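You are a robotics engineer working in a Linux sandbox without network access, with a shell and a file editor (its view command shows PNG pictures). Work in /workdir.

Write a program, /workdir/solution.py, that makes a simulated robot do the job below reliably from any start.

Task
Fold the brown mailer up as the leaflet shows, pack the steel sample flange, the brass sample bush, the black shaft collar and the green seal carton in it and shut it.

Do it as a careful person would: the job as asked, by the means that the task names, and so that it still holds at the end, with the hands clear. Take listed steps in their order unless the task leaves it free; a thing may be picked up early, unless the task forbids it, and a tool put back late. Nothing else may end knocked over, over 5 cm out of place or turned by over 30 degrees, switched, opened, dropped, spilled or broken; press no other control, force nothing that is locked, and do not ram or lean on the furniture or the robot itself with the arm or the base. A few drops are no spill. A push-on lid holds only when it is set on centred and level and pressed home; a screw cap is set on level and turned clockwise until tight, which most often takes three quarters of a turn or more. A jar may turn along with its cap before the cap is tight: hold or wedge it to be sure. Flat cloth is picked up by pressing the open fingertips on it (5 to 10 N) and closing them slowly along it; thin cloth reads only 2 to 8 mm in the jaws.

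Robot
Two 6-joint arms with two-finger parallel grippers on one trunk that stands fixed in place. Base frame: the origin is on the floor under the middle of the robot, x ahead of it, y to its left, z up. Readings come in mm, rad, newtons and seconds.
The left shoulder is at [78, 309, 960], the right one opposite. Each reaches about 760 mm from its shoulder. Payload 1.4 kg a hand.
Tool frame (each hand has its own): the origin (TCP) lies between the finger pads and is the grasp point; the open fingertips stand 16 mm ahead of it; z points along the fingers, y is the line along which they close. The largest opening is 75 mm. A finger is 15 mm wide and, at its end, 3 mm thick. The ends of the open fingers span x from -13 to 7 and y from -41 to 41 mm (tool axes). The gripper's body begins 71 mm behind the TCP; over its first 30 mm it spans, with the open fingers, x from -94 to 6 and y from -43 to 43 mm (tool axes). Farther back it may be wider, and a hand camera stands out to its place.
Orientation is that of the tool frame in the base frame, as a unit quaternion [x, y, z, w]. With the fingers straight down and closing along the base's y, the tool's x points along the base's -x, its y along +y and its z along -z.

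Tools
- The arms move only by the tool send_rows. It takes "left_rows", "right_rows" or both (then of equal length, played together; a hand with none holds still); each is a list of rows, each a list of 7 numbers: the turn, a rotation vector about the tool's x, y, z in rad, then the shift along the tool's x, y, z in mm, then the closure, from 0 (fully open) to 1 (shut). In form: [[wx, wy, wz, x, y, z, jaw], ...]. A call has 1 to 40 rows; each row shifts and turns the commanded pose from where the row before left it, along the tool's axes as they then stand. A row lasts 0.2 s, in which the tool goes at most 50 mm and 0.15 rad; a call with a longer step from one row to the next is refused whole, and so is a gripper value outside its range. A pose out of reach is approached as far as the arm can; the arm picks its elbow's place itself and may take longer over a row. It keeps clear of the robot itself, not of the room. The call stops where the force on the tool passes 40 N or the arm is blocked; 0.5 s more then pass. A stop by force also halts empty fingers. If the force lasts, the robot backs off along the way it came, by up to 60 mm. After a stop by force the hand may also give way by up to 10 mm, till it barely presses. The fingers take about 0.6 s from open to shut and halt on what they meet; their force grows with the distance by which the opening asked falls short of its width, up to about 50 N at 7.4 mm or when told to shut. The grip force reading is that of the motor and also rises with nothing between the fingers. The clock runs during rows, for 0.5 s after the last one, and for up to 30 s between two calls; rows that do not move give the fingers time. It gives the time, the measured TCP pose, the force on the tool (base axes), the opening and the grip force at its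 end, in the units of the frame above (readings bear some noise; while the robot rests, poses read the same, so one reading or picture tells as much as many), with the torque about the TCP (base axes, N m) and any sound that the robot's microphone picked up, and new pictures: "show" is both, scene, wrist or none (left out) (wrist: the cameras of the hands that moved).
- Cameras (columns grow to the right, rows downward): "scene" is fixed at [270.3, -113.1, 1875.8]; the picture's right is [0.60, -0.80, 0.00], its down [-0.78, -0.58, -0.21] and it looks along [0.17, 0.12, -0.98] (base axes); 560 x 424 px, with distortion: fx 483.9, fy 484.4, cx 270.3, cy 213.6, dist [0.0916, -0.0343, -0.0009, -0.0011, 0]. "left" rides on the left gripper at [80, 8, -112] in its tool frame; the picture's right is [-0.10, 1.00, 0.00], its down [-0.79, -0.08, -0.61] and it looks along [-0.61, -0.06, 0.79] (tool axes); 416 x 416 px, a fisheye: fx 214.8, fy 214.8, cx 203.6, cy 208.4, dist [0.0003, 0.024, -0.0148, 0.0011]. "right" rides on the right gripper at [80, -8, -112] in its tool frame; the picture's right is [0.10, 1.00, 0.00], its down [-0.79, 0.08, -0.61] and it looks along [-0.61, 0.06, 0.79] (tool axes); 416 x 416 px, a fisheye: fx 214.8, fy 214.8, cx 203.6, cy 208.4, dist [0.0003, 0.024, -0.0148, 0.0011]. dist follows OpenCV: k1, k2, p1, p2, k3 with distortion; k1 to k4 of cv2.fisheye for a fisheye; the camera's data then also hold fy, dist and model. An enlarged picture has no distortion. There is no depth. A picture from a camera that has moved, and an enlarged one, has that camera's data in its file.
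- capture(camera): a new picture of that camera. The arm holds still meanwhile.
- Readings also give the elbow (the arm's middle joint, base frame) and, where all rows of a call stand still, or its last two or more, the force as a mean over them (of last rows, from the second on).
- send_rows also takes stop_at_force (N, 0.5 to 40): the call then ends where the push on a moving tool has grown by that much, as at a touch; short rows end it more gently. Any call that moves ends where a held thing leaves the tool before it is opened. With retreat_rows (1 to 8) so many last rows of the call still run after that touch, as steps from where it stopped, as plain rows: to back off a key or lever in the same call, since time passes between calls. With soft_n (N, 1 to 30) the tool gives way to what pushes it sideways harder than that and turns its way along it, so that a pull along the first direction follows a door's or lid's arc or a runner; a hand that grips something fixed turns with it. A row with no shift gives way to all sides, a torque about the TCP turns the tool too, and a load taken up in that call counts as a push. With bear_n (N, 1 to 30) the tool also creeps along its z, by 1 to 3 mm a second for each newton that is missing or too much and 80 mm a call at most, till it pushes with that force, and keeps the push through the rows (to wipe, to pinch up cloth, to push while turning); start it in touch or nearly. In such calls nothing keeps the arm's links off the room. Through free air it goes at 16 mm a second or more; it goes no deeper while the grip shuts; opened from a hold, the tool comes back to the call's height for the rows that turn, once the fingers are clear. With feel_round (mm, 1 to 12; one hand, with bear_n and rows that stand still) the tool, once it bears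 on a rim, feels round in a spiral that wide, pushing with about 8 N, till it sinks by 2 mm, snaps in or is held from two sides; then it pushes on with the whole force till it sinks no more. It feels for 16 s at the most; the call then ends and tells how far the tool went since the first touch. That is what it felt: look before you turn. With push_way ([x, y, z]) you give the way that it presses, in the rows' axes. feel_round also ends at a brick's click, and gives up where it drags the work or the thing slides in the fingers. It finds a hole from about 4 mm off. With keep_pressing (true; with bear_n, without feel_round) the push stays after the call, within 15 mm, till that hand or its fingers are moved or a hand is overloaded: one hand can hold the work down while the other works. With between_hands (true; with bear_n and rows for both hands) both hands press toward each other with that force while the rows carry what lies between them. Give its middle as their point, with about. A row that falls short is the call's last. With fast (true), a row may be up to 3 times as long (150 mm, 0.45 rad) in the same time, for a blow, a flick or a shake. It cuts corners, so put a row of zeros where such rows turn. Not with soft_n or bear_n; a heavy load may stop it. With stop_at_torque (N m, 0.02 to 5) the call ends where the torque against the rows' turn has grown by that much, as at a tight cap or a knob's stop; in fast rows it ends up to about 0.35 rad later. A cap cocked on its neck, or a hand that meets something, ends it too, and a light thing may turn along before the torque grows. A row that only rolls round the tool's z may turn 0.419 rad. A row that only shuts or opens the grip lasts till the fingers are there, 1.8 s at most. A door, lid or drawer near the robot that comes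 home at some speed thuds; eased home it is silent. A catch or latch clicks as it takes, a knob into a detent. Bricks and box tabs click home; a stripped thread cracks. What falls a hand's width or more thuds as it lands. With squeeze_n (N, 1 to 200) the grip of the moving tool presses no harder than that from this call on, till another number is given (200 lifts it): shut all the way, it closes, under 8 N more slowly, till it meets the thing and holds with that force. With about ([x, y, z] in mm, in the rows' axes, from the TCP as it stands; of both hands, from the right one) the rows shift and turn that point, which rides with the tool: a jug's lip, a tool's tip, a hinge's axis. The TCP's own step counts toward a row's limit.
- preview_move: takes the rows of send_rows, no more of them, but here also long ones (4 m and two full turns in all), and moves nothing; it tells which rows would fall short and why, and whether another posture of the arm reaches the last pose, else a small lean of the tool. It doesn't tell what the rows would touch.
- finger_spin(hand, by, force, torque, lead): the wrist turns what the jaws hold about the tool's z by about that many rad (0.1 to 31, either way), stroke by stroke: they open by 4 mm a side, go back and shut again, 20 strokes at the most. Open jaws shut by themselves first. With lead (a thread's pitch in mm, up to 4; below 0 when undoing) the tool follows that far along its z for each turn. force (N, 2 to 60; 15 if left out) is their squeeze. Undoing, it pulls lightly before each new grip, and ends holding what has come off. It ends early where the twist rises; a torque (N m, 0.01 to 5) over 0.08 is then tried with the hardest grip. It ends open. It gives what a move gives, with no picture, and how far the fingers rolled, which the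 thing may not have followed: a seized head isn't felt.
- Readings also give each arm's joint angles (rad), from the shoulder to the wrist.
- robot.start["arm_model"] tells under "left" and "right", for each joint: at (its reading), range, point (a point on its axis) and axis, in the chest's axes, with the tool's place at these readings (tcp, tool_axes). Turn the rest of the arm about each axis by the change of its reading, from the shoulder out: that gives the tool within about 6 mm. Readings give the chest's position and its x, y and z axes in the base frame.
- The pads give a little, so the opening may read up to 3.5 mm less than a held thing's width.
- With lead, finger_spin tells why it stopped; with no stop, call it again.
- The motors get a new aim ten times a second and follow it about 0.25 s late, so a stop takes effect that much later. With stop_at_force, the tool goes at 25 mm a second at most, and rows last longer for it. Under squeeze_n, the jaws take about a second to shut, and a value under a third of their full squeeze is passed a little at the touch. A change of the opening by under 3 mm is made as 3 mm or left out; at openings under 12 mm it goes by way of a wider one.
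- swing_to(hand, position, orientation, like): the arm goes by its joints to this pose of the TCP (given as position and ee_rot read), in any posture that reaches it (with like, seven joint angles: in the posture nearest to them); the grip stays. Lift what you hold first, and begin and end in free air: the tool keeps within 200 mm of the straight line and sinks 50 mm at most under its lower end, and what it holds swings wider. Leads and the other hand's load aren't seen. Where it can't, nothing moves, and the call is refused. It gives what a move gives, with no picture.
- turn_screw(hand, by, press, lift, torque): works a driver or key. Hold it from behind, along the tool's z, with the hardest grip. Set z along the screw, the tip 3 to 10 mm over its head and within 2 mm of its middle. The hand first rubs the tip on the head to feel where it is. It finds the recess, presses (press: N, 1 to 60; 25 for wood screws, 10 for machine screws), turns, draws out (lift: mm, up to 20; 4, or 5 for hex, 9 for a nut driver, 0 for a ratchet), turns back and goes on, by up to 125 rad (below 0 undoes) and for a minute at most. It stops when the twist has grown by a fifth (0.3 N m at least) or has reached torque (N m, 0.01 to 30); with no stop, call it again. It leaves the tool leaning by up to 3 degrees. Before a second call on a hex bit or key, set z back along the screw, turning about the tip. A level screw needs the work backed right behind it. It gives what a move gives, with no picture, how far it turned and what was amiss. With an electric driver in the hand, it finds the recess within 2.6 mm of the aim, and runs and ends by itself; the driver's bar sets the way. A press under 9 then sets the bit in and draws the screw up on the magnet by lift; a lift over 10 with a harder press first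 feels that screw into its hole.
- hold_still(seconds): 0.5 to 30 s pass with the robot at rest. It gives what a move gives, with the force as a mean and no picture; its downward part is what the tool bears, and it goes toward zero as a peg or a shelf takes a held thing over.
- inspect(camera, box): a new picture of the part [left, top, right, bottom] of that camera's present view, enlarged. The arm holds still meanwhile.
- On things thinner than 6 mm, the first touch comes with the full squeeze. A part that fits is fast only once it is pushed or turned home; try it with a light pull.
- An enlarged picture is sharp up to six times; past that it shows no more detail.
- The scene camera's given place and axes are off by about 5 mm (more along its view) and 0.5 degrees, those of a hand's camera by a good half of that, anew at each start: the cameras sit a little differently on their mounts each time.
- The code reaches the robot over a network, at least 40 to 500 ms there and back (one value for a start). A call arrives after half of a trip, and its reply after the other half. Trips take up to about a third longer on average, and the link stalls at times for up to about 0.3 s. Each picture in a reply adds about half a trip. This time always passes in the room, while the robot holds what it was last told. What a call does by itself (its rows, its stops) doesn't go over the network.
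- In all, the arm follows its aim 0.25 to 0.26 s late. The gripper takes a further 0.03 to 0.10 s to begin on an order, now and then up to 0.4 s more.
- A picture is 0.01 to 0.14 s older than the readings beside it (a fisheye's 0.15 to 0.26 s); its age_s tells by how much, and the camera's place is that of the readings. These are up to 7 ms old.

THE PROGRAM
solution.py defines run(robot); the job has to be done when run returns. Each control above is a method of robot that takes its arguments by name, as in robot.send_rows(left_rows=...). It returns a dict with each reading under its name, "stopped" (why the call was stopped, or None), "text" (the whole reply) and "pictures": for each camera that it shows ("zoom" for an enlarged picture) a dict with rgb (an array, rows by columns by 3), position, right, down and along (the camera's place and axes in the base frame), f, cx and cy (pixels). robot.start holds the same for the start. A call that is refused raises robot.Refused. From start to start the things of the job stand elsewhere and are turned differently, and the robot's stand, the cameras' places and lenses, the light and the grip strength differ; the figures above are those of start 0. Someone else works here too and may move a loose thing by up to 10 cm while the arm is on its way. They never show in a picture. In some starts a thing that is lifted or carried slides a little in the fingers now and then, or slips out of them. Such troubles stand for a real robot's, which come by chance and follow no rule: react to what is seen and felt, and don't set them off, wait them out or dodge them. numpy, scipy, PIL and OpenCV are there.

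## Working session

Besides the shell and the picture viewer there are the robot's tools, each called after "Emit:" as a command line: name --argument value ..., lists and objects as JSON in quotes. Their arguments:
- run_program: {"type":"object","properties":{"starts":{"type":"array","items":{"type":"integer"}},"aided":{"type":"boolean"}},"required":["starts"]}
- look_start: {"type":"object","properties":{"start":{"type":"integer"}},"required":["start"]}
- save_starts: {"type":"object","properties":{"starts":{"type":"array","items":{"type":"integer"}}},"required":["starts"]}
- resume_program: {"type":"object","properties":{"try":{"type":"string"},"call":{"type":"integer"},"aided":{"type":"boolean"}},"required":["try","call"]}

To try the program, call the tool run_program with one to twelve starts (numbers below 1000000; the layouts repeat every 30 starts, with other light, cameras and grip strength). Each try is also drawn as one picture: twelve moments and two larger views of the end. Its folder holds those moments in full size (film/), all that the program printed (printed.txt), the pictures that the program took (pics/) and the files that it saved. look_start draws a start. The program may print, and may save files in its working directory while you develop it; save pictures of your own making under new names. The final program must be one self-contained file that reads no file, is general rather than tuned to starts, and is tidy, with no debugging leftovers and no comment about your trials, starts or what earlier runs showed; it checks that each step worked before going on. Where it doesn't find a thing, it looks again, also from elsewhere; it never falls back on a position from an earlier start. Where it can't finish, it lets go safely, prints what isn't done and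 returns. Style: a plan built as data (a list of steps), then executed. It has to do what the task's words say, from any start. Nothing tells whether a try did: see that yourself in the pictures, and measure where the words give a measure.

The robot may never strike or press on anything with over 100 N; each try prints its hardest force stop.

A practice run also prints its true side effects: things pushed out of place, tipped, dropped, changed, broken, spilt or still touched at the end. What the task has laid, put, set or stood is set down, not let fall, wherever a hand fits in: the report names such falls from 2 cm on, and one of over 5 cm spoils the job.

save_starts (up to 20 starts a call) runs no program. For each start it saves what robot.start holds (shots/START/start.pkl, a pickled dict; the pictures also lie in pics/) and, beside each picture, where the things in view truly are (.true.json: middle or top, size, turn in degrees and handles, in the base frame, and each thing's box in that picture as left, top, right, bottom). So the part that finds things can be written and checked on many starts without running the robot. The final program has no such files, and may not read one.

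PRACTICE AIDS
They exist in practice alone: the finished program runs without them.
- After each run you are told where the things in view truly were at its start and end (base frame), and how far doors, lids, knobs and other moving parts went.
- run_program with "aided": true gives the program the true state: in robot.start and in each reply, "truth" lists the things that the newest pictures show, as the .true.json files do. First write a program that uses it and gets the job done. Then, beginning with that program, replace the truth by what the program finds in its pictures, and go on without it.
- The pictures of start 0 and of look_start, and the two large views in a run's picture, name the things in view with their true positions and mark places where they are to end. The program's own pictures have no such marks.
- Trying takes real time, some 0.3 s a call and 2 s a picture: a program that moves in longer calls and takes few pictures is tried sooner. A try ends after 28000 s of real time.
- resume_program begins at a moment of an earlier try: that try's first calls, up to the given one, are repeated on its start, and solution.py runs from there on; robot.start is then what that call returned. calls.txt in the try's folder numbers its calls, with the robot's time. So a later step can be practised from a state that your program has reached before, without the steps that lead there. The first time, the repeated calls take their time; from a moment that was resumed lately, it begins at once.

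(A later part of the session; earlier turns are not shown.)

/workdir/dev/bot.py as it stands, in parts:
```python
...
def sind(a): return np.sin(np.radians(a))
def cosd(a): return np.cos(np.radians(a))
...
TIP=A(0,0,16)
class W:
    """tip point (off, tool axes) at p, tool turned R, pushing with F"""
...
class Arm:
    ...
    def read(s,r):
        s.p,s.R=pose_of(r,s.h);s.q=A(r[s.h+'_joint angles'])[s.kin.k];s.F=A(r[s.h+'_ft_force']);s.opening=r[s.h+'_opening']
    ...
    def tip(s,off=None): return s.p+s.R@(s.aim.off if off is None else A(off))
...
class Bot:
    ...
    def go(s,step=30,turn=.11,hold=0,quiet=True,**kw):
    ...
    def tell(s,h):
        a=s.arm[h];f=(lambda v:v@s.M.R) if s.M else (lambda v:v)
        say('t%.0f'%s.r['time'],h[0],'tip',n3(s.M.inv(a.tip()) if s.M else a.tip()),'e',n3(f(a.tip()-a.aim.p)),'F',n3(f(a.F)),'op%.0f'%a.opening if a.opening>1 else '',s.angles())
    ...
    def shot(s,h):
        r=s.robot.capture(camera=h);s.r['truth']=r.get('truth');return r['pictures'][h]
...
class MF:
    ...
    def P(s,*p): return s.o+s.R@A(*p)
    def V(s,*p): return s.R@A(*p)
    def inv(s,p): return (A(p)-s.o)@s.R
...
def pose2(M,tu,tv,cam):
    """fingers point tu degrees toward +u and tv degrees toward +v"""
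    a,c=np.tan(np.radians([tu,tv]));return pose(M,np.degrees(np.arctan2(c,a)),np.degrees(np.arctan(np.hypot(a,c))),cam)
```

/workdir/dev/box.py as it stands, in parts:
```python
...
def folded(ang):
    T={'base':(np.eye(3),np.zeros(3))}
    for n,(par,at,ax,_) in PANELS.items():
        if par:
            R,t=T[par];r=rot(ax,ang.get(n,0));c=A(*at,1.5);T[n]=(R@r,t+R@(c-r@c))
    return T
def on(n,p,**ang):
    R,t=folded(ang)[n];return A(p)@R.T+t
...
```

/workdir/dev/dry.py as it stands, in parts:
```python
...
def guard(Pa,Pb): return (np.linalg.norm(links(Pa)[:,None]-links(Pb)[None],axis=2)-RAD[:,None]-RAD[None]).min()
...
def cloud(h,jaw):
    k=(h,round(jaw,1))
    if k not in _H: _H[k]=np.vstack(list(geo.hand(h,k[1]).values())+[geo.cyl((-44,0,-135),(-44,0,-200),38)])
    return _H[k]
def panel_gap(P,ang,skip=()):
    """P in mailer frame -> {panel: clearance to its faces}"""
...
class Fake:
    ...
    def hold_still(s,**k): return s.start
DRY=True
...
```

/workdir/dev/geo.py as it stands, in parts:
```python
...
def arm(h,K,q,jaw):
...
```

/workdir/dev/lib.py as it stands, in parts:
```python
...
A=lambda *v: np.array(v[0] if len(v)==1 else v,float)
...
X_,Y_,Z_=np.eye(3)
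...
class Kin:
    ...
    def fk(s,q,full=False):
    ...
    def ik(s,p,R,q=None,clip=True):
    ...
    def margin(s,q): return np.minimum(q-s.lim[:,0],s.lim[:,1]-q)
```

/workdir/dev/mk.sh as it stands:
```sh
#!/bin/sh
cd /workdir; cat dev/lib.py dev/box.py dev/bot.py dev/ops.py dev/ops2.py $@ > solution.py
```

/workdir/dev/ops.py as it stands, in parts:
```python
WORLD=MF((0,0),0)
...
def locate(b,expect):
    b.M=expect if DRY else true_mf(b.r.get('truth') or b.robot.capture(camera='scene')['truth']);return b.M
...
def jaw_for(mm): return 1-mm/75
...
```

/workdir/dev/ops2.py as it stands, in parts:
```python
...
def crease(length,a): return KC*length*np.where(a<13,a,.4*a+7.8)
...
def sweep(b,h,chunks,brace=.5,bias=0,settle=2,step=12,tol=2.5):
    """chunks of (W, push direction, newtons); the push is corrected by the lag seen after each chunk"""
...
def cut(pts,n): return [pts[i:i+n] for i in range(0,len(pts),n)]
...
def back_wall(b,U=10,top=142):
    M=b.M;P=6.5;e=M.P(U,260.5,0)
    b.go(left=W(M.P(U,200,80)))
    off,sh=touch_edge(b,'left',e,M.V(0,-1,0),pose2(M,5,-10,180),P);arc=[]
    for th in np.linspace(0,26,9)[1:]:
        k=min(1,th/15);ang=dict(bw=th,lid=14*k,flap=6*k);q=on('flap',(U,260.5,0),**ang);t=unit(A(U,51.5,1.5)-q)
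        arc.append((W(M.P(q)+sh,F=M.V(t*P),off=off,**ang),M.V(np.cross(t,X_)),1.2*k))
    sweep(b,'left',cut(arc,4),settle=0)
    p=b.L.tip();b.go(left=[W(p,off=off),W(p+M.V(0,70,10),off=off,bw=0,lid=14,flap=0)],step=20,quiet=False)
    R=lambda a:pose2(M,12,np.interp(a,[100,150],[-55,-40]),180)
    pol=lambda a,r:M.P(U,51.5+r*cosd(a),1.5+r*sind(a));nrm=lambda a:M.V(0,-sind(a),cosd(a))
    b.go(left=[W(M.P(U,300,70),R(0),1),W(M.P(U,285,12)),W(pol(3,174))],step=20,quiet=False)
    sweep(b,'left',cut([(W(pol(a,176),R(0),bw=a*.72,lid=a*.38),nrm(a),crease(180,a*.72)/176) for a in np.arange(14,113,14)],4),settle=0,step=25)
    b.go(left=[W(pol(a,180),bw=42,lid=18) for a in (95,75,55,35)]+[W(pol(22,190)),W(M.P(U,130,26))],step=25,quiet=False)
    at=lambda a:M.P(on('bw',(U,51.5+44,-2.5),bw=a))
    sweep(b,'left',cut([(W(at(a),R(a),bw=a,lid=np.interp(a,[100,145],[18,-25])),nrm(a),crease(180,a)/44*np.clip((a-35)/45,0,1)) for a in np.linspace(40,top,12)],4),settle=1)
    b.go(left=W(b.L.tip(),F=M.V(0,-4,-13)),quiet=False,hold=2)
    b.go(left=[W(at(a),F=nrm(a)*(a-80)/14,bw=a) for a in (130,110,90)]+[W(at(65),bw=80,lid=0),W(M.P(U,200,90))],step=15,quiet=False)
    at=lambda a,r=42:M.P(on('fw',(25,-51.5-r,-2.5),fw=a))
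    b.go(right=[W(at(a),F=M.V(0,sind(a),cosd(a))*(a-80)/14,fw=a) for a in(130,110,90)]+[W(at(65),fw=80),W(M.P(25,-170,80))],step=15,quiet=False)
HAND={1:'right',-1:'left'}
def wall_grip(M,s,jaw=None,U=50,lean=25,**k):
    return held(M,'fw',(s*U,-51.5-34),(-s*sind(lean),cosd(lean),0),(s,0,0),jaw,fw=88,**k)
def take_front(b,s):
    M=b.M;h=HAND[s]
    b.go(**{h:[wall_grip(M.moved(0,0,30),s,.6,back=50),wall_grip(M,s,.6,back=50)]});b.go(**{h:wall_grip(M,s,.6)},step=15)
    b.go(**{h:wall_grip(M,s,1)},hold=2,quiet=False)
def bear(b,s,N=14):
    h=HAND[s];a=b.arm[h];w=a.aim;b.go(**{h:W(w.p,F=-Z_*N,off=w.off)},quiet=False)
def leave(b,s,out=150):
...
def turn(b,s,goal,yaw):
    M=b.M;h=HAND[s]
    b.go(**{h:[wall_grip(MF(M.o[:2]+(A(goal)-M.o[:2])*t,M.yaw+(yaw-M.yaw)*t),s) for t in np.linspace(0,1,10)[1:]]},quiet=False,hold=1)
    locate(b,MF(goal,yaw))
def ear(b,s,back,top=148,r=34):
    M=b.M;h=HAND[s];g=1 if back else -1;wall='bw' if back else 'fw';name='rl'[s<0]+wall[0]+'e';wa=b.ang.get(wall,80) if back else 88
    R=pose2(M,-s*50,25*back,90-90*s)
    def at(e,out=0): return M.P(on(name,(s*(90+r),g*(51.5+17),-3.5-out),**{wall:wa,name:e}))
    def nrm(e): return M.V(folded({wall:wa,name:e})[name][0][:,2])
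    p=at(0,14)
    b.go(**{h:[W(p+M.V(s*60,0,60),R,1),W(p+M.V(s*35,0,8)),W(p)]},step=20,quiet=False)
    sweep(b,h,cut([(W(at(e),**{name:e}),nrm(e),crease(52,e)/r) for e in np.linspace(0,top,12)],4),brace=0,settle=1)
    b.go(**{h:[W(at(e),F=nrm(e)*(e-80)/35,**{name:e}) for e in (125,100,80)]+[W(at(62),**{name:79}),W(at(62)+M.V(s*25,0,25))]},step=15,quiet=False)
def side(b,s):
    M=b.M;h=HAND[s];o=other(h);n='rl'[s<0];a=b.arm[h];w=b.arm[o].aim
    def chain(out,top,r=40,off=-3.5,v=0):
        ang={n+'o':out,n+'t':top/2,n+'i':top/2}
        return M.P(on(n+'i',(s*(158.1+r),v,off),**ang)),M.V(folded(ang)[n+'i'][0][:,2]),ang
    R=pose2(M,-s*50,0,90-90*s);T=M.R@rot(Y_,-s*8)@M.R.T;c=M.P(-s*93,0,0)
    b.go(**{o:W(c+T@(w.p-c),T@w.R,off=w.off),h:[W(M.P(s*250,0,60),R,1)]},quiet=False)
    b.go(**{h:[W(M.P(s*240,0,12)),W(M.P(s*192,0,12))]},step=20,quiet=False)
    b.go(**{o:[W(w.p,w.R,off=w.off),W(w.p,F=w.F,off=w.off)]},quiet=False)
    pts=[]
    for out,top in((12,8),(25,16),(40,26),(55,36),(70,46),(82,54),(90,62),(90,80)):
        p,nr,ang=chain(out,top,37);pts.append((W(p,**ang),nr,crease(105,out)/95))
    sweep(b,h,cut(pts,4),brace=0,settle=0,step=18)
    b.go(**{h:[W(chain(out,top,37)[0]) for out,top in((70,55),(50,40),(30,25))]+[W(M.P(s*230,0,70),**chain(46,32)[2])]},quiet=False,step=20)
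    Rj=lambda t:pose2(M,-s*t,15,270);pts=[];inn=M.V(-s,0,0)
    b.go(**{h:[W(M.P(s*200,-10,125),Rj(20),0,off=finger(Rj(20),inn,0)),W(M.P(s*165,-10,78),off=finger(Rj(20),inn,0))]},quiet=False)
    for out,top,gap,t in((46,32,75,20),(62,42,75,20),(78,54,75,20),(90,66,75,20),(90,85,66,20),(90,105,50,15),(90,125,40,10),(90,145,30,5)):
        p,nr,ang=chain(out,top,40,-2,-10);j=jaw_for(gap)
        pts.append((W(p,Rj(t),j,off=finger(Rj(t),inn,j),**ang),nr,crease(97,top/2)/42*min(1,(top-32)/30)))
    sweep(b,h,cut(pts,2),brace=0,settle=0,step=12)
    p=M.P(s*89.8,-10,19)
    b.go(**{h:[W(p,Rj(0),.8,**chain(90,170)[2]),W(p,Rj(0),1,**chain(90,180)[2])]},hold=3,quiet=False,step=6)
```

```bash
cd /workdir; cat > dev/fit.py <<'E'
# helper: clearance of a hand pose against the box
import sys
sys.argv=['x'];__name__='fit'
exec(open('/workdir/dev/dry.py').read())
B=Bot(Fake(14));M=MF((410,0),-90)
def gaps(h,p,R,jaw,ang,off=TIP,zmax=2,M=M):
    a=B.arm[h];q,e=a.kin.ik(p-R@off,R,a.kin.q0);c=cloud(h,jaw);C=p-R@off+c[c[:,2]<zmax]@R.T
    g=panel_gap(M.inv(C),ang);g['table']=C[:,2].min()-720;g['j']=a.kin.margin(q).min()*100-e*10;g['x']=min(C[:,0].min(),a.kin.fk(q,True)[3][3,0])-180
    return g
def show(g,n=14): return ' '.join('%s:%.0f'%x for x in sorted(g.items(),key=lambda x:x[1]) if x[1]<n)
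E
cat > /tmp/e.py <<'E'
exec(open('/workdir/dev/fit.py').read())
for e,out in((-3,12),(20,0),(60,0),(100,0),(148,0)):
    ang=dict(bw=85,fw=87,lid=-10,rbe=e);res=[]
    for tu in(45,50,55,60):
      for tv in(-15,0,12,25,38):
        for cam in(0,-25,25,-50):
            p=M.P(on('rbe',(90+37,51.5+17,-3.5-out),**ang));g=gaps('right',p,pose2(M,-tu,tv,cam),1,ang,zmax=6)
            g['rbe']+=4*(out==0);res.append((min(g.values()),tu,tv,cam,show(g)))
    print(e);[print('  ',r) for r in sorted(res,reverse=True)[:4]]
E
python3 /tmp/e.py | sed 's/np.float64(\([0-9.-]\{3,4\}\)[0-9]*)/\1/'
```

```text
-3
   (7.65, 45, -15, -50, 'rbe:8 rw:9')
   (7.56, 50, -15, -50, 'rbe:8')
   (7.52, 55, -15, -50, 'rbe:8')
   (7.36, 60, -15, -50, 'rbe:7 table:10')
20
   (6.01, 60, -15, -50, 'rbe:6 table:12 rw:14')
   (5.52, 55, -15, -50, 'rbe:6 rw:7')
   (4.75, 60, 0, -50, 'rbe:5 rw:10 table:13')
   (3.92, 60, 12, -50, 'rbe:4 table:7 rw:12')
60
   (8.18, 50, 25, -50, 'rw:8 rbe:8')
   (8.06, 55, 25, -50, 'rw:8 rbe:9 table:11')
   (6.44, 60, 12, -50, 'rw:6 table:8 rbe:11')
   (6.27, 50, 38, -50, 'rbe:6 table:11')
100
   (9.82, 60, 12, 25, 'table:10 rbe:10 rfe:14')
   (8.65, 55, 12, 25, 'rbe:9')
   (8.50, 55, 0, 25, 'rbe:9 rw:9')
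   (8.30, 55, 12, 0, 'rbe:8 rw:11 table:12')
148
   (6.94, 45, 25, 0, 'rw:7 rbe:8 rfe:12 fw:14')
   (6.14, 50, 25, 0, 'rw:6 rbe:9 rfe:13')
   (4.37, 55, 25, 0, 'rw:4 ri:8 rbe:10 table:11')
   (3.00, 60, 25, 25, 'rfe:3 rw:5 fw:6 rbe:10 ri:10 table:13')
```

```bash
cd /workdir; python3 - <<'E'
s=open('dev/ops2.py').read()
i=s.index("    b.go(left=W(b.L.tip(),F=M.V(0,-4,-13))");j=s.index("HAND=")
s=s[:i]+'''    back_set(b)
def back_set(b,U=10,secs=30):
    M=b.M;nrm=lambda a:M.V(0,-sind(a),cosd(a));at=lambda a:M.P(on('bw',(U,51.5+44,-2.5),bw=a))
    b.go(left=W(at(146),F=M.V(0,-6,-14),bw=143,lid=-10),quiet=False,hold=2)
    if not DRY: b.r=b.robot.hold_still(seconds=secs);b.tell('left')
    b.go(left=[W(at(a),F=nrm(a)*(a-80)/14,bw=a) for a in (130,110,90)]+[W(at(65),bw=80,lid=0),W(M.P(U,200,90))],step=15,quiet=False)
    at=lambda a,r=42:M.P(on('fw',(25,-51.5-r,-2.5),fw=a))
    b.go(right=[W(at(a),F=M.V(0,sind(a),cosd(a))*(a-80)/14,fw=a) for a in(130,110,90)]+[W(at(65),fw=80),W(M.P(25,-170,80))],step=15,quiet=False)
'''+s[j:]
i=s.index("def ear(");j=s.index("def side(")
s=s[:i]+'''def ear(b,s,back,top=148,r=36):
    M=b.M;h=HAND[s];g=1 if back else -1;wall='bw' if back else 'fw';name='rl'[s<0]+wall[0]+'e';wa=b.ang.get(wall,80) if back else 88
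    def R(e):
        tu,tv,cam=[np.interp(e,[0,20,60,100,148],x) for x in([55,57,53,54,47],[-15,-10,20,14,25],[-50,-50,-42,0,0])] if back else (50,0,0)
        return pose2(M,-s*tu,tv,90-s*(90-cam))
    def at(e,out=0): return M.P(on(name,(s*(90+r),g*(51.5+np.interp(e,[90,148],[20,13])),-3.5-out),**{wall:wa,name:e}))
    def nrm(e): return M.V(folded({wall:wa,name:e})[name][0][:,2])
    p=at(0,14)
    b.go(**{h:[W(p+M.V(s*60,0,60),R(0),1),W(p+M.V(s*35,0,8)),W(p)]},step=20,quiet=False)
    sweep(b,h,cut([(W(at(e),R(e),**{name:e}),nrm(e),.7*crease(52,e)/r) for e in np.linspace(0,top,12)],4),brace=0,settle=1)
    b.go(**{h:[W(at(e),F=nrm(e)*(e-80)/45,**{name:e}) for e in (125,100,80)]+[W(at(62),**{name:79}),W(at(62)+M.V(s*25,0,25))]},step=15,quiet=False)
'''+s[j:]
s=s.replace('''w=a.aim;b.go(**{h:W(w.p,F=-Z_*N,off=w.off)},quiet=False)''','''w=a.aim;b.go(**{h:W(w.p if DRY else A(*a.tip()[:2],w.p[2]),F=-Z_*N,off=w.off)},quiet=False)''')
i=s.index("    p=M.P(s*89.8,-10,19)")
s=s[:i]+'''    p=M.P(s*89.8,-10,19)
    b.go(**{h:W(p+M.V(-s*7,0,0),Rj(0),jaw_for(24),**chain(90,160)[2])},hold=1,quiet=False,step=6)
    b.go(**{h:W(p+M.V(-s*2,0,-3),Rj(0),jaw_for(13),**chain(90,175)[2])},hold=3,quiet=False,step=6)
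    b.go(**{h:W(p+M.V(0,0,-3),Rj(0),jaw_for(8),F=-Z_*5,**chain(90,180)[2])},hold=3,quiet=False,step=6)
'''
open('dev/ops2.py','w').write(s)
E
cat > dev/t17.py <<'E'
def run(robot):
    b=Bot(robot,'028')
    if DRY:
        b.M=M=MF((409,-43),0);b.ang=dict(fw=143,bw=138,lid=3);b.go(left=W(M.P(10,22,33),pose2(M,12,-44,180),1),right=W(M.P(25,-15,26),pose2(M,10,47,180),1));print('---')
    back_set(b);M=locate(b,MF((409,-19),0))
    if DRY: b.ang.update(lid=-8,bw=85,fw=86)
    b.go(left=[W(M.P(-155,170,150),pose2(M,10,-20,110)),W(M.P(-155,0,150),pose2(M,10,-20,110)),W(M.P(-110,-55,130),pose2(M,15,-10,130))],right=W(A(400,-330,830),pose2(WORLD,0,30,240)))
    take_front(b,-1);turn(b,-1,(400,0),-90);bear(b,-1);locate(b,b.M)
    ear(b,1,True);ear(b,1,False);locate(b,b.M)
    side(b,1);b.shot('right')
    b.go(right=[W(b.R.aim.p),W(b.R.aim.p,jaw=.5)],hold=2,quiet=False);b.shot('right')
E
python3 dev/dry.py dev/t17.py
```

```text
  l+r guard 153 hands 34 table 31 minx 175 joint 0.12 r.flap:-1 r.lid:-1 r.rw:-1   <<<<
---
  l guard 150 hands 29 table 35 minx 283 joint 0.97 r.lid:-1 r.flap:-1 r.rw:-1 
  l guard 157 hands 31 table 37 minx 286 joint 0.79 r.lid:-1 r.flap:-1 r.rw:-1 
  r guard 348 hands 99 table 36 minx 320 joint 0.71  
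  l+r guard 160 hands 99 table 88 minx 185 joint 0.51    <<<<
  l guard 167 hands 99 table 76 minx 196 joint 0.76  
  l guard 178 hands 99 table 31 minx 211 joint 0.88  
  l guard 179 hands 99 table 31 minx 227 joint 0.97 l.fw:-1 
  l guard 191 hands 99 table 31 minx 214 joint 0.97 l.fw:-1 l.lfe:4 l.bw:-1 l.lid:-1 l.lbe:-1 l.lw:-1 l.flap:-1 
  l guard 343 hands 99 table 31 minx 271 joint 0.99 l.fw:-1 
  r guard 245 hands 99 table 20 minx 359 joint 0.23 l.fw:-1 
  r guard 212 hands 99 table 20 minx 357 joint 0.55 l.fw:-1 r.rbe:-1 r.rw:-1 
  r guard 157 hands 78 table 16 minx 341 joint 0.63 l.fw:-1 r.rbe:3 r.rw:-1 
  r guard 106 hands 29 table 18 minx 318 joint 0.74 l.fw:-1 r.rbe:4 r.rw:6 
  r guard 114 hands 34 table 21 minx 301 joint 0.68 l.fw:-1 r.rfe:5 r.rbe:-0 
  r guard 188 hands 99 table 25 minx 276 joint 0.50 l.fw:-1 
  r guard 177 hands 99 table 25 minx 290 joint 0.66 l.fw:-1 r.rfe:-1 
  r guard 148 hands 73 table 26 minx 330 joint 0.69 l.fw:-1 r.rfe:-1 
  r guard 120 hands 42 table 19 minx 314 joint 0.72 l.fw:-1 r.fw:5 r.rfe:-1 
  r guard 126 hands 49 table 21 minx 327 joint 0.68 l.fw:-1 r.rfe:-1 
  l+r guard 232 hands 99 table 33 minx 278 joint 0.21 l.fw:-1 
  r guard 278 hands 99 table 16 minx 348 joint 0.23 l.fw:-1 
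  l guard 243 hands 99 table 31 minx 269 joint 0.94 l.fw:-1 
  r guard 192 hands 99 table 28 minx 348 joint 0.47 l.fw:-1 r.ri:-1 
  r guard 111 hands 48 table 80 minx 346 joint 0.69 l.fw:-1 
  r guard 130 hands 61 table 67 minx 345 joint 0.30 l.fw:-1 r.ri:-1 
  r guard 223 hands 99 table 63 minx 266 joint 0.45 l.fw:-1 
  r guard 179 hands 99 table 68 minx 271 joint 0.92 l.fw:-1 r.ri:-1 
  r guard 114 hands 44 table 70 minx 271 joint 0.98 l.fw:-1 r.ri:6 
  r guard 85 hands 29 table 54 minx 264 joint 1.03 l.fw:-1 r.rfe:6 r.ro:7 r.rw:7 
  r guard 60 hands 25 table 40 minx 262 joint 1.10 l.fw:-1 r.lid:7 r.rfe:-1 r.rbe:4 r.ro:-1 r.rt:-1 r.ri:6 r.rw:5 
  r guard 46 hands 23 table 32 minx 263 joint 1.15 l.fw:-1 r.lid:4 r.rfe:-1 r.rbe:2 r.ro:-1 r.rt:-1 r.ri:3 r.rw:4 
  r guard 57 hands 28 table 29 minx 266 joint 1.17 l.fw:-1 r.lid:4 r.rfe:-1 r.rbe:2 r.ro:1 r.rt:1 r.ri:2 r.rw:4 
  r guard 57 hands 29 table 29 minx 259 joint 1.17 l.fw:-1 r.lid:4 r.rfe:-1 r.rbe:0 r.ro:-1 r.rt:-1 r.ri:-1 r.rw:4 
  r guard 58 hands 30 table 29 minx 263 joint 1.17 l.fw:-1 r.lid:4 r.rfe:-1 r.rbe:1 r.ro:-1 r.rt:-1 r.ri:-1 r.rw:4 
```

```bash
cd /workdir; sed -i 's/Rj=lambda t:pose2(M,-s\*t,15,270)/Rj=lambda t:pose2(M,-s*t,22,270)/; s/chain(out,top,40,-2,-10)/chain(out,top,40,-2,-12)/; s/p=M.P(s\*89.8,-10,19)/p=M.P(s*89.8,-12,19)/' dev/ops2.py; python3 dev/dry.py dev/t17.py | tail -9; sh dev/mk.sh dev/t17.py
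```

```text
  r guard 221 hands 99 table 63 minx 254 joint 0.45 l.fw:-1 
  r guard 176 hands 99 table 68 minx 258 joint 0.78 l.fw:-1 r.ri:-1 
  r guard 110 hands 43 table 69 minx 257 joint 0.84 l.fw:-1 r.ri:5 
  r guard 81 hands 29 table 53 minx 249 joint 0.90 l.fw:-1 r.rfe:5 r.ro:7 
  r guard 52 hands 24 table 39 minx 246 joint 0.96 l.fw:-1 r.rfe:-1 r.ro:-1 r.rt:-1 r.ri:6 
  r guard 37 hands 24 table 30 minx 248 joint 1.03 l.fw:-1 r.rfe:-1 r.rbe:7 r.ro:-1 r.rt:-1 r.ri:2 
  r guard 46 hands 29 table 27 minx 248 joint 1.04 l.fw:-1 r.rfe:-1 r.rbe:6 r.ro:1 r.rt:1 r.ri:2 
  r guard 49 hands 30 table 27 minx 242 joint 1.03 l.fw:-1 r.rfe:-1 r.rbe:5 r.ro:-1 r.rt:-1 r.ri:-1 
  r guard 50 hands 31 table 27 minx 247 joint 1.03 l.fw:-1 r.rfe:-1 r.rbe:6 r.ro:-1 r.rt:-1 r.ri:-1 
```

```bash
cd /workdir; sed -i 's/U=50,lean=25/U=53,lean=28/' dev/ops2.py; python3 dev/dry.py dev/t17.py | awk '{print $1,$3,$5,$9}' | sort -k2 -n | head -4;  python3 dev/dry.py dev/t17.py | grep '<<<'; sh dev/mk.sh dev/t17.py
```

```text
---   
r 49 31 248
r 58 36 248
r 61 37 242
  l+r guard 153 hands 34 table 31 minx 175 joint 0.12 r.flap:-1 r.lid:-1 r.rw:-1   <<<<
  l+r guard 160 hands 99 table 88 minx 185 joint 0.51    <<<<
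```

Emit:
resume_program --try "028_start14" --call 37 --aided true

```text
start 14: the program ran to its end; ended at 196 s after 37 calls; force stops 0; side effects: sample box front is still touched; sample box right inner is still touched; picture: runs/032_start14/film.png
truly, at the start (base frame, mm): brown mailer middle [414.0, -15.0, 721.0], turned -84.0 degrees; steel sample flange middle [363.0, 288.0, 729.0], turned -167.0 degrees; brown mailer inside top [418.0, -15.0, 723.0], turned -84.0 degrees; brass sample bush middle [500.0, 265.0, 730.0], turned 93.0 degrees; black shaft collar middle [505.0, -233.0, 729.0], turned 64.0 degrees; green seal carton middle [566.0, -346.0, 729.0], turned -19.0 degrees; brown mailer left front ear middle [324.0, 89.0, 721.0], turned to -0.0 degrees (shut 90.0, open 0.0); brown mailer left outer wall middle [402.0, 107.0, 721.0], turned to -0.0 degrees (shut 90.0, open 0.0); brown mailer left wall top middle [398.0, 139.0, 721.0], turned to -0.0 degrees (shut 90.0, open 0.0); brown mailer left inner wall middle [395.0, 170.0, 721.0], turned to -0.0 degrees (shut 90.0, open 0.0); brown mailer front wall middle [334.0, -23.0, 721.0], turned to 0.0 degrees (shut 90.0, open 0.0); brown mailer left back ear middle [481.0, 105.0, 721.0], turned to 0.0 degrees (shut 90.0, open 0.0); brown mailer back wall middle [494.0, -7.0, 721.0], turned to -0.0 degrees (shut 90.0, open 0.0); brown mailer right front ear middle [347.0, -135.0, 721.0], turned to -0.0 degrees (shut 90.0, open 0.0); brown mailer left lid wing middle [563.0, 104.0, 721.0], turned to 0.0 degrees (shut 90.0, open 0.0); brown mailer right outer wall middle [427.0, -137.0, 721.0], turned to -0.0 degrees (shut 90.0, open 0.0)
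truly, at the end (base frame, mm): brown mailer middle [419.0, 2.0, 722.0], turned -88.0 degrees; steel sample flange middle [363.0, 288.0, 729.0], turned -167.0 degrees; brown mailer inside top [423.0, 2.0, 723.0], turned -88.0 degrees; brass sample bush middle [500.0, 265.0, 730.0], turned 93.0 degrees; black shaft collar middle [519.0, -245.0, 729.0], turned 49.0 degrees; green seal carton middle [566.0, -346.0, 729.0], turned -19.0 degrees; brown mailer right inner wall middle [422.0, -73.0, 762.0], turned to 102.3 degrees (shut 90.0, open 0.0); brown mailer right wall top middle [422.0, -91.0, 782.0], turned to 43.5 degrees (shut 90.0, open 0.0); brown mailer right outer wall middle [422.0, -93.0, 751.0], turned to 87.9 degrees (shut 90.0, open 0.0); brown mailer right front ear middle [391.0, -90.0, 751.0], turned to 89.1 degrees (shut 90.0, open 0.0); brown mailer front wall middle [365.0, 0.0, 750.0], turned to 85.7 degrees (shut 90.0, open 0.0); brown mailer left front ear middle [361.0, 112.0, 749.0], turned to -1.0 degrees (shut 90.0, open 0.0); brown mailer left outer wall middle [414.0, 124.0, 722.0], turned to 0.8 degrees (shut 90.0, open 0.0); brown mailer back wall middle [484.0, 4.0, 748.0], turned to 62.9 degrees (shut 90.0, open 0.0); brown mailer right lid wing middle [519.0, -97.0, 820.0], turned to 15.9 degrees (shut 90.0, open 0.0); brown mailer left wall top middle [413.0, 156.0, 722.0], turned to 1.2 degrees (shut 90.0, open 0.0)
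truly, parts that move: brown mailer left front ear turns from 90 (shut) to 0 (open) degrees: -0 at the start, -14 to 0.3 on the way, -1 at the end; brown mailer left outer wall turns from 90 (shut) to 0 (open) degrees: -0 at the start, -0 to 2.9 on the way, 0.8 at the end; brown mailer left wall top turns from 90 (shut) to 0 (open) degrees: -0 at the start, -0.1 to 2.3 on the way, 1.2 at the end; brown mailer left inner wall turns from 90 (shut) to 0 (open) degrees: -0 at the start, -0 to -0 on the way, -0 at the end; brown mailer front wall turns from 90 (shut) to 0 (open) degrees: 0 at the start, 0 to 143.1 on the way, 85.7 at the end; brown mailer left back ear turns from 90 (shut) to 0 (open) degrees: 0 at the start, -17.5 to 0.4 on the way, -6.2 at the end; brown mailer back wall turns from 90 (shut) to 0 (open) degrees: -0 at the start, -0.1 to 144 on the way, 62.9 at the end; brown mailer right front ear turns from 90 (shut) to 0 (open) degrees: -0 at the start, -14 to 158.9 on the way, 89.1 at the end
```

```bash
cd /workdir; sh dev/log.sh - 100 2>/dev/null || cat $(ls -d runs/* | tail -1)/log.txt; cat dev/log.sh
```

```text
#!/bin/sh
d=$(ls -dt /workdir/runs/*${1}* | head -1); echo $d; cat $d/log.txt | tail -n ${2:-200}
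```

```bash
cd /workdir; sh dev/log.sh | grep -v lag
```

```text
/workdir/runs/032_start14
t82 l tip 10,21,29 e -0,3,-1 F 0,6,12  bw=140 fw=143 lid=-10 rfe=-14 rbe=-8 lbe=-8 @410,-43,-2
t113 l tip 10,21,29 e -0,3,-1 F 0,6,12  bw=144 fw=143 lid=-15 rfe=-14 rbe=-18 lbe=-18 @410,-44,-2
t118 l tip 15,202,92 e 5,2,2 F 2,1,-2  fw=143 bw=85 rfe=-14 lfe=-14 rbe=-6 @410,-44,-2
t122 r tip 24,-170,80 e -1,-0,-0 F 1,1,-1  bw=83 fw=85 rbe=-6 lbe=-6 @410,-19,-3
t133 l tip -47,-55,41 e 6,-2,5 F -1,2,0 op2 fw=89 bw=81 lbe=-6 @412,-29,-4
t138 l tip -55,62,42 e 12,-7,7 F -2,0,0 op2 fw=83 bw=81 lbe=-6 @415,-10,-90 tilt1
t140 l tip -57,-56,38 e -2,0,3 F -3,-3,18 op2 fw=86 bw=81 lbe=-6 @415,-10,-89
t143 r tip 126,69,16 e -0,-5,-2 F 0,1,-0  rbe=-6 fw=86 bw=81 @415,-10,-89
t145 r tip 121,39,23 e 1,4,-1 F 1,3,-3  rbe=33 fw=87 bw=81 @415,-10,-89 tilt2
t148 r tip 84,12,26 e -8,-7,-1 F 0,1,-0  rbe=33 fw=86 rw=16 bw=81 @419,-5,-87
t150 r tip 59,34,21 e -3,3,3 F 0,-1,1  rbe=33 fw=86 bw=81 rw=16 @419,-6,-87
t152 r tip 136,26,52 e -1,0,1 F -1,-1,-1  fw=86 rbe=33 rw=16 @419,-6,-87
t155 r tip 126,-73,19 e -0,-2,-1 F 1,0,1  fw=86 bw=81 lbe=-6 @419,-6,-87
t157 r tip 119,-36,23 e -2,-3,1 F 1,-3,1  rfe=22 fw=86 rbe=33 bw=81 @419,-6,-87
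t159 r tip 91,-17,21 e -1,-1,-1 F 2,-2,1  rfe=85 fw=86 rbe=33 rw=16 @419,-6,-87
t160 r tip 64,-32,14 e 2,-3,-1 F 2,1,0  rfe=159 fw=86 rbe=33 bw=81 @419,-6,-87
t163 r tip 135,-23,47 e -1,0,-0 F -0,1,-1  fw=86 rfe=83 rbe=33 rw=16 @419,-6,-87
t164 l tip -60,-55,45 e -0,2,5 F 0,-1,2 op2 fw=84 lo=3 lt=2 bw=81 lbe=-6 rfe=83 @415,-8,-90 tilt5
t166 r tip 202,8,12 e 10,8,-0 F 5,1,-1  ri=3 fw=84 rt=3 lo=3 ro=4 bw=81 rbe=33 lbe=-6 @420,3,-88 tilt4
t168 l tip -67,-55,39 e -12,2,3 F -6,-2,20 op2 ri=9 fw=86 rt=9 ro=8 rbe=33 bw=80 lbe=-6 @418,3,-88
t171 r tip 134,1,91 e 2,1,-2 F 2,2,-1  ri=11 fw=86 rt=19 ro=50 rbe=62 rfe=83 rw=16 @418,3,-88
t173 r tip 56,-3,75 e 3,-3,-1 F 2,-1,4  ri=13 rt=51 fw=86 ro=90 rfe=90 rbe=92 rw=16 @418,3,-88
t176 r tip 229,1,70 e -1,1,0 F -1,-2,-0  fw=86 rt=23 bw=64 lbe=-6 rfe=83 ro=41 @418,3,-88
t180 r tip 165,-12,77 e -0,-2,-1 F -0,2,-0 op75 fw=86 rt=23 ro=40 bw=64 rfe=83 lbe=-6 @418,2,-88
t182 r tip 115,-13,100 e -0,-1,1 F 1,-1,-2 op74 ri=3 fw=86 rt=28 ro=61 rfe=85 rbe=73 rw=16 @418,2,-88
t184 r tip 52,-11,87 e -3,1,3 F 1,-2,2 op74 rt=45 ri=9 fw=86 ro=89 rfe=89 rbe=89 rw=16 @418,2,-88
t186 r tip 51,-9,57 e 2,3,1 F 2,-1,3 op50 rt=71 ri=31 ro=86 rfe=89 fw=86 rbe=88 rw=16 @418,2,-88
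t187 r tip 61,-7,37 e -0,5,6 F -0,-2,4 op30 rt=65 ri=77 ro=87 rfe=89 fw=86 rbe=88 bw=62 rw=16 @418,2,-88
t188 r tip 77,-7,33 e -6,5,14 F 3,-3,6 op23 rt=60 ri=94 ro=88 rfe=89 fw=86 rbe=88 bw=62 rw=16 @419,2,-88
t191 r tip 82,-6,30 e -6,6,14 F 1,-4,16 op14 ri=112 rt=56 ro=89 rfe=89 fw=86 rbe=89 bw=62 rw=16 @419,2,-88
t192 r tip 83,-6,30 e -6,6,14 F -1,-1,12 op10 ri=122 rt=52 ro=90 rfe=90 fw=86 rbe=90 bw=63 rw=16 @419,2,-88
t195 r tip 79,-4,31 e -11,8,15 F -1,0,2 op37 ri=102 rt=43 ro=88 rfe=89 fw=86 rbe=88 bw=63 rw=16 @419,2,-88
```

```bash
cd /workdir
cat >> dev/fit.py <<'E'
def holder(w,h='left'):
    a=B.arm[h];p=w.p-w.R@w.off;q=a.kin.ik(p,w.R,a.kin.q0)[0];return cKDTree(p+cloud(h,1)[::2]@w.R.T),a.kin.fk(q,True)[3]
def gaps2(h,p,R,jaw,ang,H=None,off=TIP,zmax=2):
    a=B.arm[h];q,e=a.kin.ik(p-R@off,R,a.kin.q0);c=cloud(h,jaw)[::2];C=p-R@off+c[c[:,2]<zmax]@R.T;P=a.kin.fk(q,True)[3]
    g=panel_gap(M.inv(C),ang);g['table']=C[:,2].min()-720;g['j']=a.kin.margin(q).min()*100-e*10;g['x']=min(C[:,0].min(),P[3,0])-180
    if H: g['hand']=H[0].query(C,distance_upper_bound=60)[0].min();g['guard']=guard(P,H[1])-30
    return g
E
cat > /tmp/e.py <<'E'
exec(open('/workdir/dev/fit.py').read())
H=holder(wall_grip(M,-1))
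for e,out in((-8,10),(25,0),(60,0),(100,0),(150,0)):
    ang=dict(bw=84,fw=87,lid=-2,rbe=e);res=[]
    p=M.P(on('rbe',(90+27,51.5+18,-3.5-out),**ang))
    for tu in(15,30,45,58):
      for tv in(-40,-20,0,20,35,50):
        for cam in(200,235,270,305,340,15,50):
            g=gaps2('right',p,pose2(M,-tu,tv,cam),1,ang,H,zmax=-2)
            g['rbe']=g.get('rbe',50)*1.5+3;res.append((round(float(min(g.values())),1),tu,tv,cam,show(g,20)))
    print(e);[print('  ',*r) for r in sorted(res,reverse=True)[:7]]
E
python3 /tmp/e.py
```

```text
-8
   17.1 30 -20 200 table:17
   12.6 30 0 200 rbe:13 rw:15
   9.4 45 -20 270 table:9 rbe:14 j:18 rw:18
   6.9 45 -20 305 rw:7 rbe:9
   6.8 58 -20 305 rbe:7 table:16 rw:20
   6.3 30 0 235 rbe:6 rw:10
   5.7 30 -20 235 j:6 table:17 rbe:20
25
   13.6 30 -20 200 rbe:14 rw:14 table:20
   9.6 58 -20 305 rbe:10 rw:10 table:19
   7.2 30 -20 235 rw:7 rbe:10 table:20
   4.8 30 50 305 rbe:5 rfe:6 rw:11
   4.6 45 0 235 table:5 rbe:5 rw:7
   4.5 58 0 270 rbe:4 table:16 ri:18 rw:19
   4.4 30 0 200 rbe:4 rw:6
60
   12.5 58 20 270 rw:12 rbe:15 ri:17 table:20
   10.2 58 35 270 rbe:10 ri:15 rw:16 table:18
   9.5 58 0 270 rw:9 table:17 ri:19 rbe:20
   9.3 45 20 235 rbe:9 rw:11 table:18
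   6.7 58 20 50 rbe:7 j:9 rfe:16 ri:17 table:20
   6.0 58 35 305 table:6 rw:9 rbe:14
   5.7 58 50 235 rbe:6 ri:10 table:12 rt:15 ro:19
100
   18.4 45 50 270 rw:18 table:19 rfe:19 rbe:20
   15.7 58 20 15 table:16 rw:18 rfe:18 rbe:19
   13.7 30 50 270 rbe:14 rfe:14 fw:16
   13.0 58 50 270 rw:13 ri:13 table:14 rt:16 ro:18
   10.7 45 50 235 rfe:11 rbe:17 ro:20 rt:20
   10.6 58 50 235 ri:11 rt:11 ro:12 table:13
   10.2 45 35 235 rw:10 rbe:20
150
   13.3 15 50 270 rbe:13 fw:16 rfe:16 rw:19 lid:20
   13.2 30 50 270 rw:13 rfe:16 rbe:17 lid:18 fw:19 bw:19
   7.5 45 35 340 lid:8 rfe:8 rw:10 fw:15 flap:18 rbe:19
   7.2 58 50 235 rw:7 ro:10 bw:10 rt:11 ri:11 table:12 rfe:18 rbe:18
   6.6 30 35 200 rfe:7 rw:7 fw:12 bw:16 ri:19
   6.2 58 35 15 fw:6 rfe:6 rw:14 ri:18 table:18 base:20 ro:20
   5.9 30 35 340 rfe:6 fw:6 hand:10 lid:12 rbe:14
```

```bash
cd /workdir; cat > /tmp/e.py <<'E'
exec(open('/workdir/dev/fit.py').read())
H=holder(wall_grip(M,-1));import itertools
ES=((-8,10),(25,0),(60,0),(100,0),(150,0));T={}
for o in itertools.product((15,30,45,56),(-20,0,15,30,45),(200,235,270,305,340,15)):
    T[o]=[]
    for e,out in ES:
        ang=dict(bw=84,fw=87,lid=-30,rbe=e)
        p=M.P(on('rbe',(90+27,51.5+18,-3.5-out),**ang))
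        g=gaps2('right',p,pose2(M,-o[0],o[1],o[2]),1,ang,H,zmax=-2)
        g['rbe']=g.get('rbe',50)*1.5+3;k=min(g,key=g.get);T[o].append((float(g[k]),k))
pr=lambda o:print('  ',o,' '.join('%s:%.0f'%(k,v) for v,k in T[o]))
for name,f in(('all',lambda v:min(v)),('first3',lambda v:min(v[:3])),('mid',lambda v:min(v[1:4])),('last3',lambda v:min(v[2:])),('last2',lambda v:min(v[3:]))):
    print(name);[pr(o) for o in sorted(T,key=lambda o:-f([x[0] for x in T[o]]))[:5]]
E
python3 /tmp/e.py
```

```text
all
   (45, 45, 235) rbe:2 rbe:1 rbe:2 rfe:17 rfe:11
   (45, 30, 235) rbe:1 rbe:1 rbe:6 rw:17 rw:1
   (56, 30, 340) rbe:1 rbe:3 rbe:4 table:10 ri:6
   (30, 30, 200) rbe:1 rbe:1 rbe:1 rfe:7 rfe:11
   (45, 30, 15) rbe:1 rbe:2 rbe:1 rfe:3 fw:8
first3
   (56, 0, 270) rbe:3 rbe:4 rw:6 rw:1 rw:-1
   (45, 0, 235) table:2 table:5 table:6 rw:-1 rw:-1
   (56, -20, 15) rw:2 rw:2 rw:3 rw:1 rw:-1
   (45, 45, 235) rbe:2 rbe:1 rbe:2 rfe:17 rfe:11
   (45, 30, 235) rbe:1 rbe:1 rbe:6 rw:17 rw:1
mid
   (56, 30, 340) rbe:1 rbe:3 rbe:4 table:10 ri:6
   (45, 45, 235) rbe:2 rbe:1 rbe:2 rfe:17 rfe:11
   (56, 15, 270) rbe:1 rbe:3 rw:11 rw:1 rw:-1
   (45, 30, 235) rbe:1 rbe:1 rbe:6 rw:17 rw:1
   (15, 30, 270) rw:-1 rbe:1 rbe:1 rbe:5 rbe:2
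last3
   (56, 45, 235) rbe:1 rbe:1 rbe:7 ri:12 bw:8
   (56, 45, 270) rbe:2 rbe:1 rbe:6 ri:17 rw:5
   (56, 30, 340) rbe:1 rbe:3 rbe:4 table:10 ri:6
   (56, 30, 305) rbe:1 rbe:1 table:13 rw:13 rw:3
   (56, 15, 15) rbe:1 rbe:1 rbe:3 rbe:18 rw:7
last2
   (30, 45, 270) rw:-1 rbe:1 rbe:1 rbe:15 rbe:13
   (45, 45, 270) rbe:1 rbe:1 rbe:2 rbe:21 bw:13
   (45, 45, 235) rbe:2 rbe:1 rbe:2 rfe:17 rfe:11
   (56, 45, 235) rbe:1 rbe:1 rbe:7 ri:12 bw:8
   (45, 30, 340) rbe:1 rbe:1 rbe:1 rbe:8 rfe:13
```

```bash
cd /workdir; cat > /tmp/e.py <<'E'
exec(open('/workdir/dev/fit.py').read())
from scipy.optimize import minimize
H=holder(wall_grip(M,-1))
for e,out in ((-8,10),(0,0),(25,0),(50,0),(75,0),(100,0),(125,0),(150,0)):
    ang=dict(bw=84,fw=87,lid=-2,rbe=e);p=M.P(on('rbe',(90+28,51.5+19,-3.5-out),**ang))
    x0=A([np.interp(e,[-8,25,60,100,150],x) for x in([52,60,60,48,28],[-25,-15,20,48,50],[275,280,270,270,270])])
    def G(x):
        g=gaps2('right',p,pose2(M,-x[0],x[1],x[2]),1,ang,H,zmax=-2);g['rbe']=g.get('rbe',50)*1.5+3;g['table']+=4;return g
    f=lambda x:sum(np.exp(-v/5) for v in G(x).values())+1e-5*((x-x0)**2).sum()
    x=minimize(f,x0,method='Nelder-Mead',options=dict(initial_simplex=np.vstack([x0,x0+8*np.eye(3)]),xatol=1,fatol=1e-3,maxfev=120)).x
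    print(e,x.round(),show(G(x),22))
E
python3 /tmp/e.py
```

```text
-8 [ 50. -20. 279.] rbe:13 rw:18 table:19
0 [ 54. -11. 270.] rbe:3 table:14 rw:14
25 [ 60. -28. 290.] rbe:13 rw:19 table:20 ri:21
50 [ 60.   3. 269.] rbe:15 rw:16 ri:17 table:21
75 [ 56.  31. 247.] rbe:17 rw:19 ri:21
100 [ 44.  49. 269.] rw:18 rbe:19 rfe:21
125 [ 35.  49. 270.] rw:16 rfe:17 rbe:19 fw:19
150 [ 25.  50. 273.] rbe:16 fw:16 rfe:17 rw:17 bw:20 lid:21
```

```bash
cd /workdir; python3 - <<'E'
s=open('dev/ops2.py').read()
s=s.replace("W(at(146),F=M.V(0,-6,-14),bw=143,lid=-10)","W(at(149),F=M.V(0,-6,-16),bw=146,lid=-10)")
s=s.replace("top=148,r=36","top=148,r=28")
s=s.replace("[np.interp(e,[0,20,60,100,148],x) for x in([55,57,53,54,47],[-15,-10,20,14,25],[-50,-50,-42,0,0])]","[np.interp(e,[-8,25,50,75,100,125,150],x) for x in([54,59,59,55,44,35,27],[-25,-24,3,31,48,49,50],[-80,-76,-90,-98,-91,-90,-88])]")
s=s.replace('''    p=at(0,14)
    b.go(**{h:[W(p+M.V(s*60,0,60),R(0),1),W(p+M.V(s*35,0,8)),W(p)]},step=20,quiet=False)''','''    p=at(-10,12)
    b.go(**{h:[W(p+M.V(s*70,12*g,50),R(-8),1),W(p+M.V(s*35,8*g,6)),W(p)]},step=20,quiet=False)''')
s=s.replace("[W(at(e),F=nrm(e)*(e-80)/45,**{name:e}) for e in (125,100,80)]+[W(at(62),**{name:79}),W(at(62)+M.V(s*25,0,25))]","[W(at(e),F=nrm(e)*(e-80)/45,**{name:e}) for e in (130,110)]+[W(at(88,6),**{name:85}),W(at(88,30)+M.V(0,-g*12,22))]")
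open('dev/ops2.py','w').write(s)
s=open('dev/t17.py').read()
s=s.replace("lid=-8,bw=85,fw=86","lid=-2,bw=85,fw=86,rbe=-10").replace("    side(b,1)","    if b.ang['rbe']<60: return\n    side(b,1)")
open('dev/t17.py','w').write(s)
E
python3 dev/dry.py dev/t17.py | sed -n 11,22p;  sh dev/mk.sh dev/t17.py
```

```text
  l guard 356 hands 99 table 31 minx 269 joint 0.95 l.fw:-1 
   UNREACHABLE right [ 469.4 -213.7  797.6] 24 [2.52, 0.71, 0.56, 0.0, 0.75, 1.46]
   UNREACHABLE right [ 478.1 -199.2  793.6] 82 [2.54, 0.68, 0.54, 0.0, 0.71, 1.55]
   UNREACHABLE right [ 486.8 -184.6  789.5] 72 [2.55, 0.65, 0.54, 0.09, 0.65, 1.64]
   UNREACHABLE right [ 485.4 -173.   774.9] 59 [2.57, 0.62, 0.54, 0.09, 0.64, 1.67]
   UNREACHABLE right [ 484.1 -161.3  760.2] 59 [2.6, 0.54, 0.43, 0.02, 0.64, 1.7]
   UNREACHABLE right [ 482.8 -149.6  745.5] 46 [2.62, 0.51, 0.43, 0.03, 0.63, 1.73]
   UNREACHABLE right [ 478.8 -132.1  742.5] 2 [2.65, 0.37, 0.15, 0.0, 0.61, 1.78]
   UNREACHABLE right [ 474.8 -114.6  739.5] 28 [2.69, 0.29, 0.01, 0.0, 0.6, 1.83]
  r guard 238 hands 99 table 10 minx 358 joint 0.00 l.fw:-1   <<<<
   UNREACHABLE right [ 466.5 -116.3  740.3] 138 [2.68, 0.0, 0.0, 0.0, 0.59, 1.81]
   UNREACHABLE right [ 458.2 -118.   741. ] 135 [2.68, 0.0, 0.0, 0.0, 0.58, 1.79]
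```

```bash
cd /workdir; cat > /tmp/e.py <<'E'
exec(open('/workdir/dev/fit.py').read())
np.set_printoptions(precision=2)
a=B.R;print(a.kin.lim.T)
for e,out,o,d in ((-10,12,(54,-25,280),(70,12,50)),(-10,12,(54,-25,280),(0,0,0)),(-8,10,(50,-20,279),(0,0,0)),(25,0,(59,-24,284),(0,0,0)),(50,0,(59,3,270),(0,0,0)),(75,0,(55,31,262),(0,0,0)),(100,0,(44,48,269),(0,0,0)),(150,0,(27,50,272),(0,0,0))):
    p=M.P(on('rbe',(118,70.5,-3.5-out),bw=85,rbe=e))+M.V(d);R=pose2(M,-o[0],o[1],o[2])
    q,er=a.kin.ik(p-R@TIP,R,a.kin.q0,clip=False);print(e,q,round(er),a.kin.margin(q).min().round(2))
E
python3 /tmp/e.py
```

```text
[[-2.58 -1.54  0.03 -1.54  0.03 -2.06]
 [ 3.02  2.06  3.05  1.54  3.11  2.06]]
-10 [-0.03  1.42  0.58  1.59  0.69 -0.41] 23 -0.06
-10 [ 0.1   1.77  0.04  1.62  0.64 -0.21] 7 -0.08
-8 [ 0.11  1.47  0.61  1.29  0.7  -0.15] 0 0.25
25 [ 0.09  1.35  0.93  1.15  0.55 -0.32] 0 0.38
50 [0.07 1.02 1.64 0.31 0.55 0.17] 0 0.51
75 [ 0.13  0.82  2.13 -0.48  0.76  0.56] 0 0.72
100 [ 0.33  0.71  2.44 -0.94  1.25  0.51] 0 0.6
150 [ 0.54  0.67  2.36 -0.79  1.68  0.45] 0 0.69
```

```bash
cd /workdir; sed -i 's/M=MF((410,0),-90)/M=MF((398,0),-90)/' dev/fit.py; cat > /tmp/e.py <<'E'
exec(open('/workdir/dev/fit.py').read())
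from scipy.optimize import minimize
H=holder(wall_grip(M,-1))
for e,out in ((-12,10),(5,0),(25,0),(50,0)):
  for x0 in ([50,-15,279],[30,-20,205],[58,-15,310]):
    ang=dict(bw=85,fw=87,lid=-2,rbe=e);p=M.P(on('rbe',(90+28,51.5+19,-3.5-out),**ang));x0=A(x0)
    def G(x):
        g=gaps2('right',p,pose2(M,-x[0],x[1],x[2]),1,ang,H,zmax=-2);g['rbe']=g.get('rbe',50)*1.5+3;g['table']+=4;g['j']=g['j']*.35;return g
    f=lambda x:sum(np.exp(-v/5) for v in G(x).values())+1e-5*((x-x0)**2).sum()
    x=minimize(f,x0,method='Nelder-Mead',options=dict(initial_simplex=np.vstack([x0,x0+8*np.eye(3)]),xatol=1,fatol=1e-3,maxfev=120)).x
    print(e,x.round(),show(G(x),22))
E
python3 /tmp/e.py
```

```text
-12 [ 50. -18. 278.] rbe:11 j:15 rw:18 table:20
-12 [ 34. -11. 200.] rbe:20
-12 [ 57. -25. 328.] rbe:8 j:13 rw:16
5 [ 58. -14. 289.] rbe:3 j:18 rw:19
5 [ 32. -19. 185.] rbe:15 j:18 rw:20 table:21
5 [ 61. -17. 303.] rbe:3 j:17 rw:19 table:19
25 [ 59. -23. 287.] rbe:11 j:17 rw:18 ri:20 table:22
25 [ 35. -15. 194.] rbe:14 rw:19 table:20 ro:21
25 [ 62. -26. 311.] rbe:12 rw:16 j:16 table:17
50 [ 59.   0. 269.] rw:15 rbe:16 j:18 ri:18 table:20
50 [ 36. -17. 193.] rw:15 rbe:17 table:18 ro:21
50 [ 59.  -0. 270.] rw:15 rbe:16 j:18 ri:18 table:20
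```

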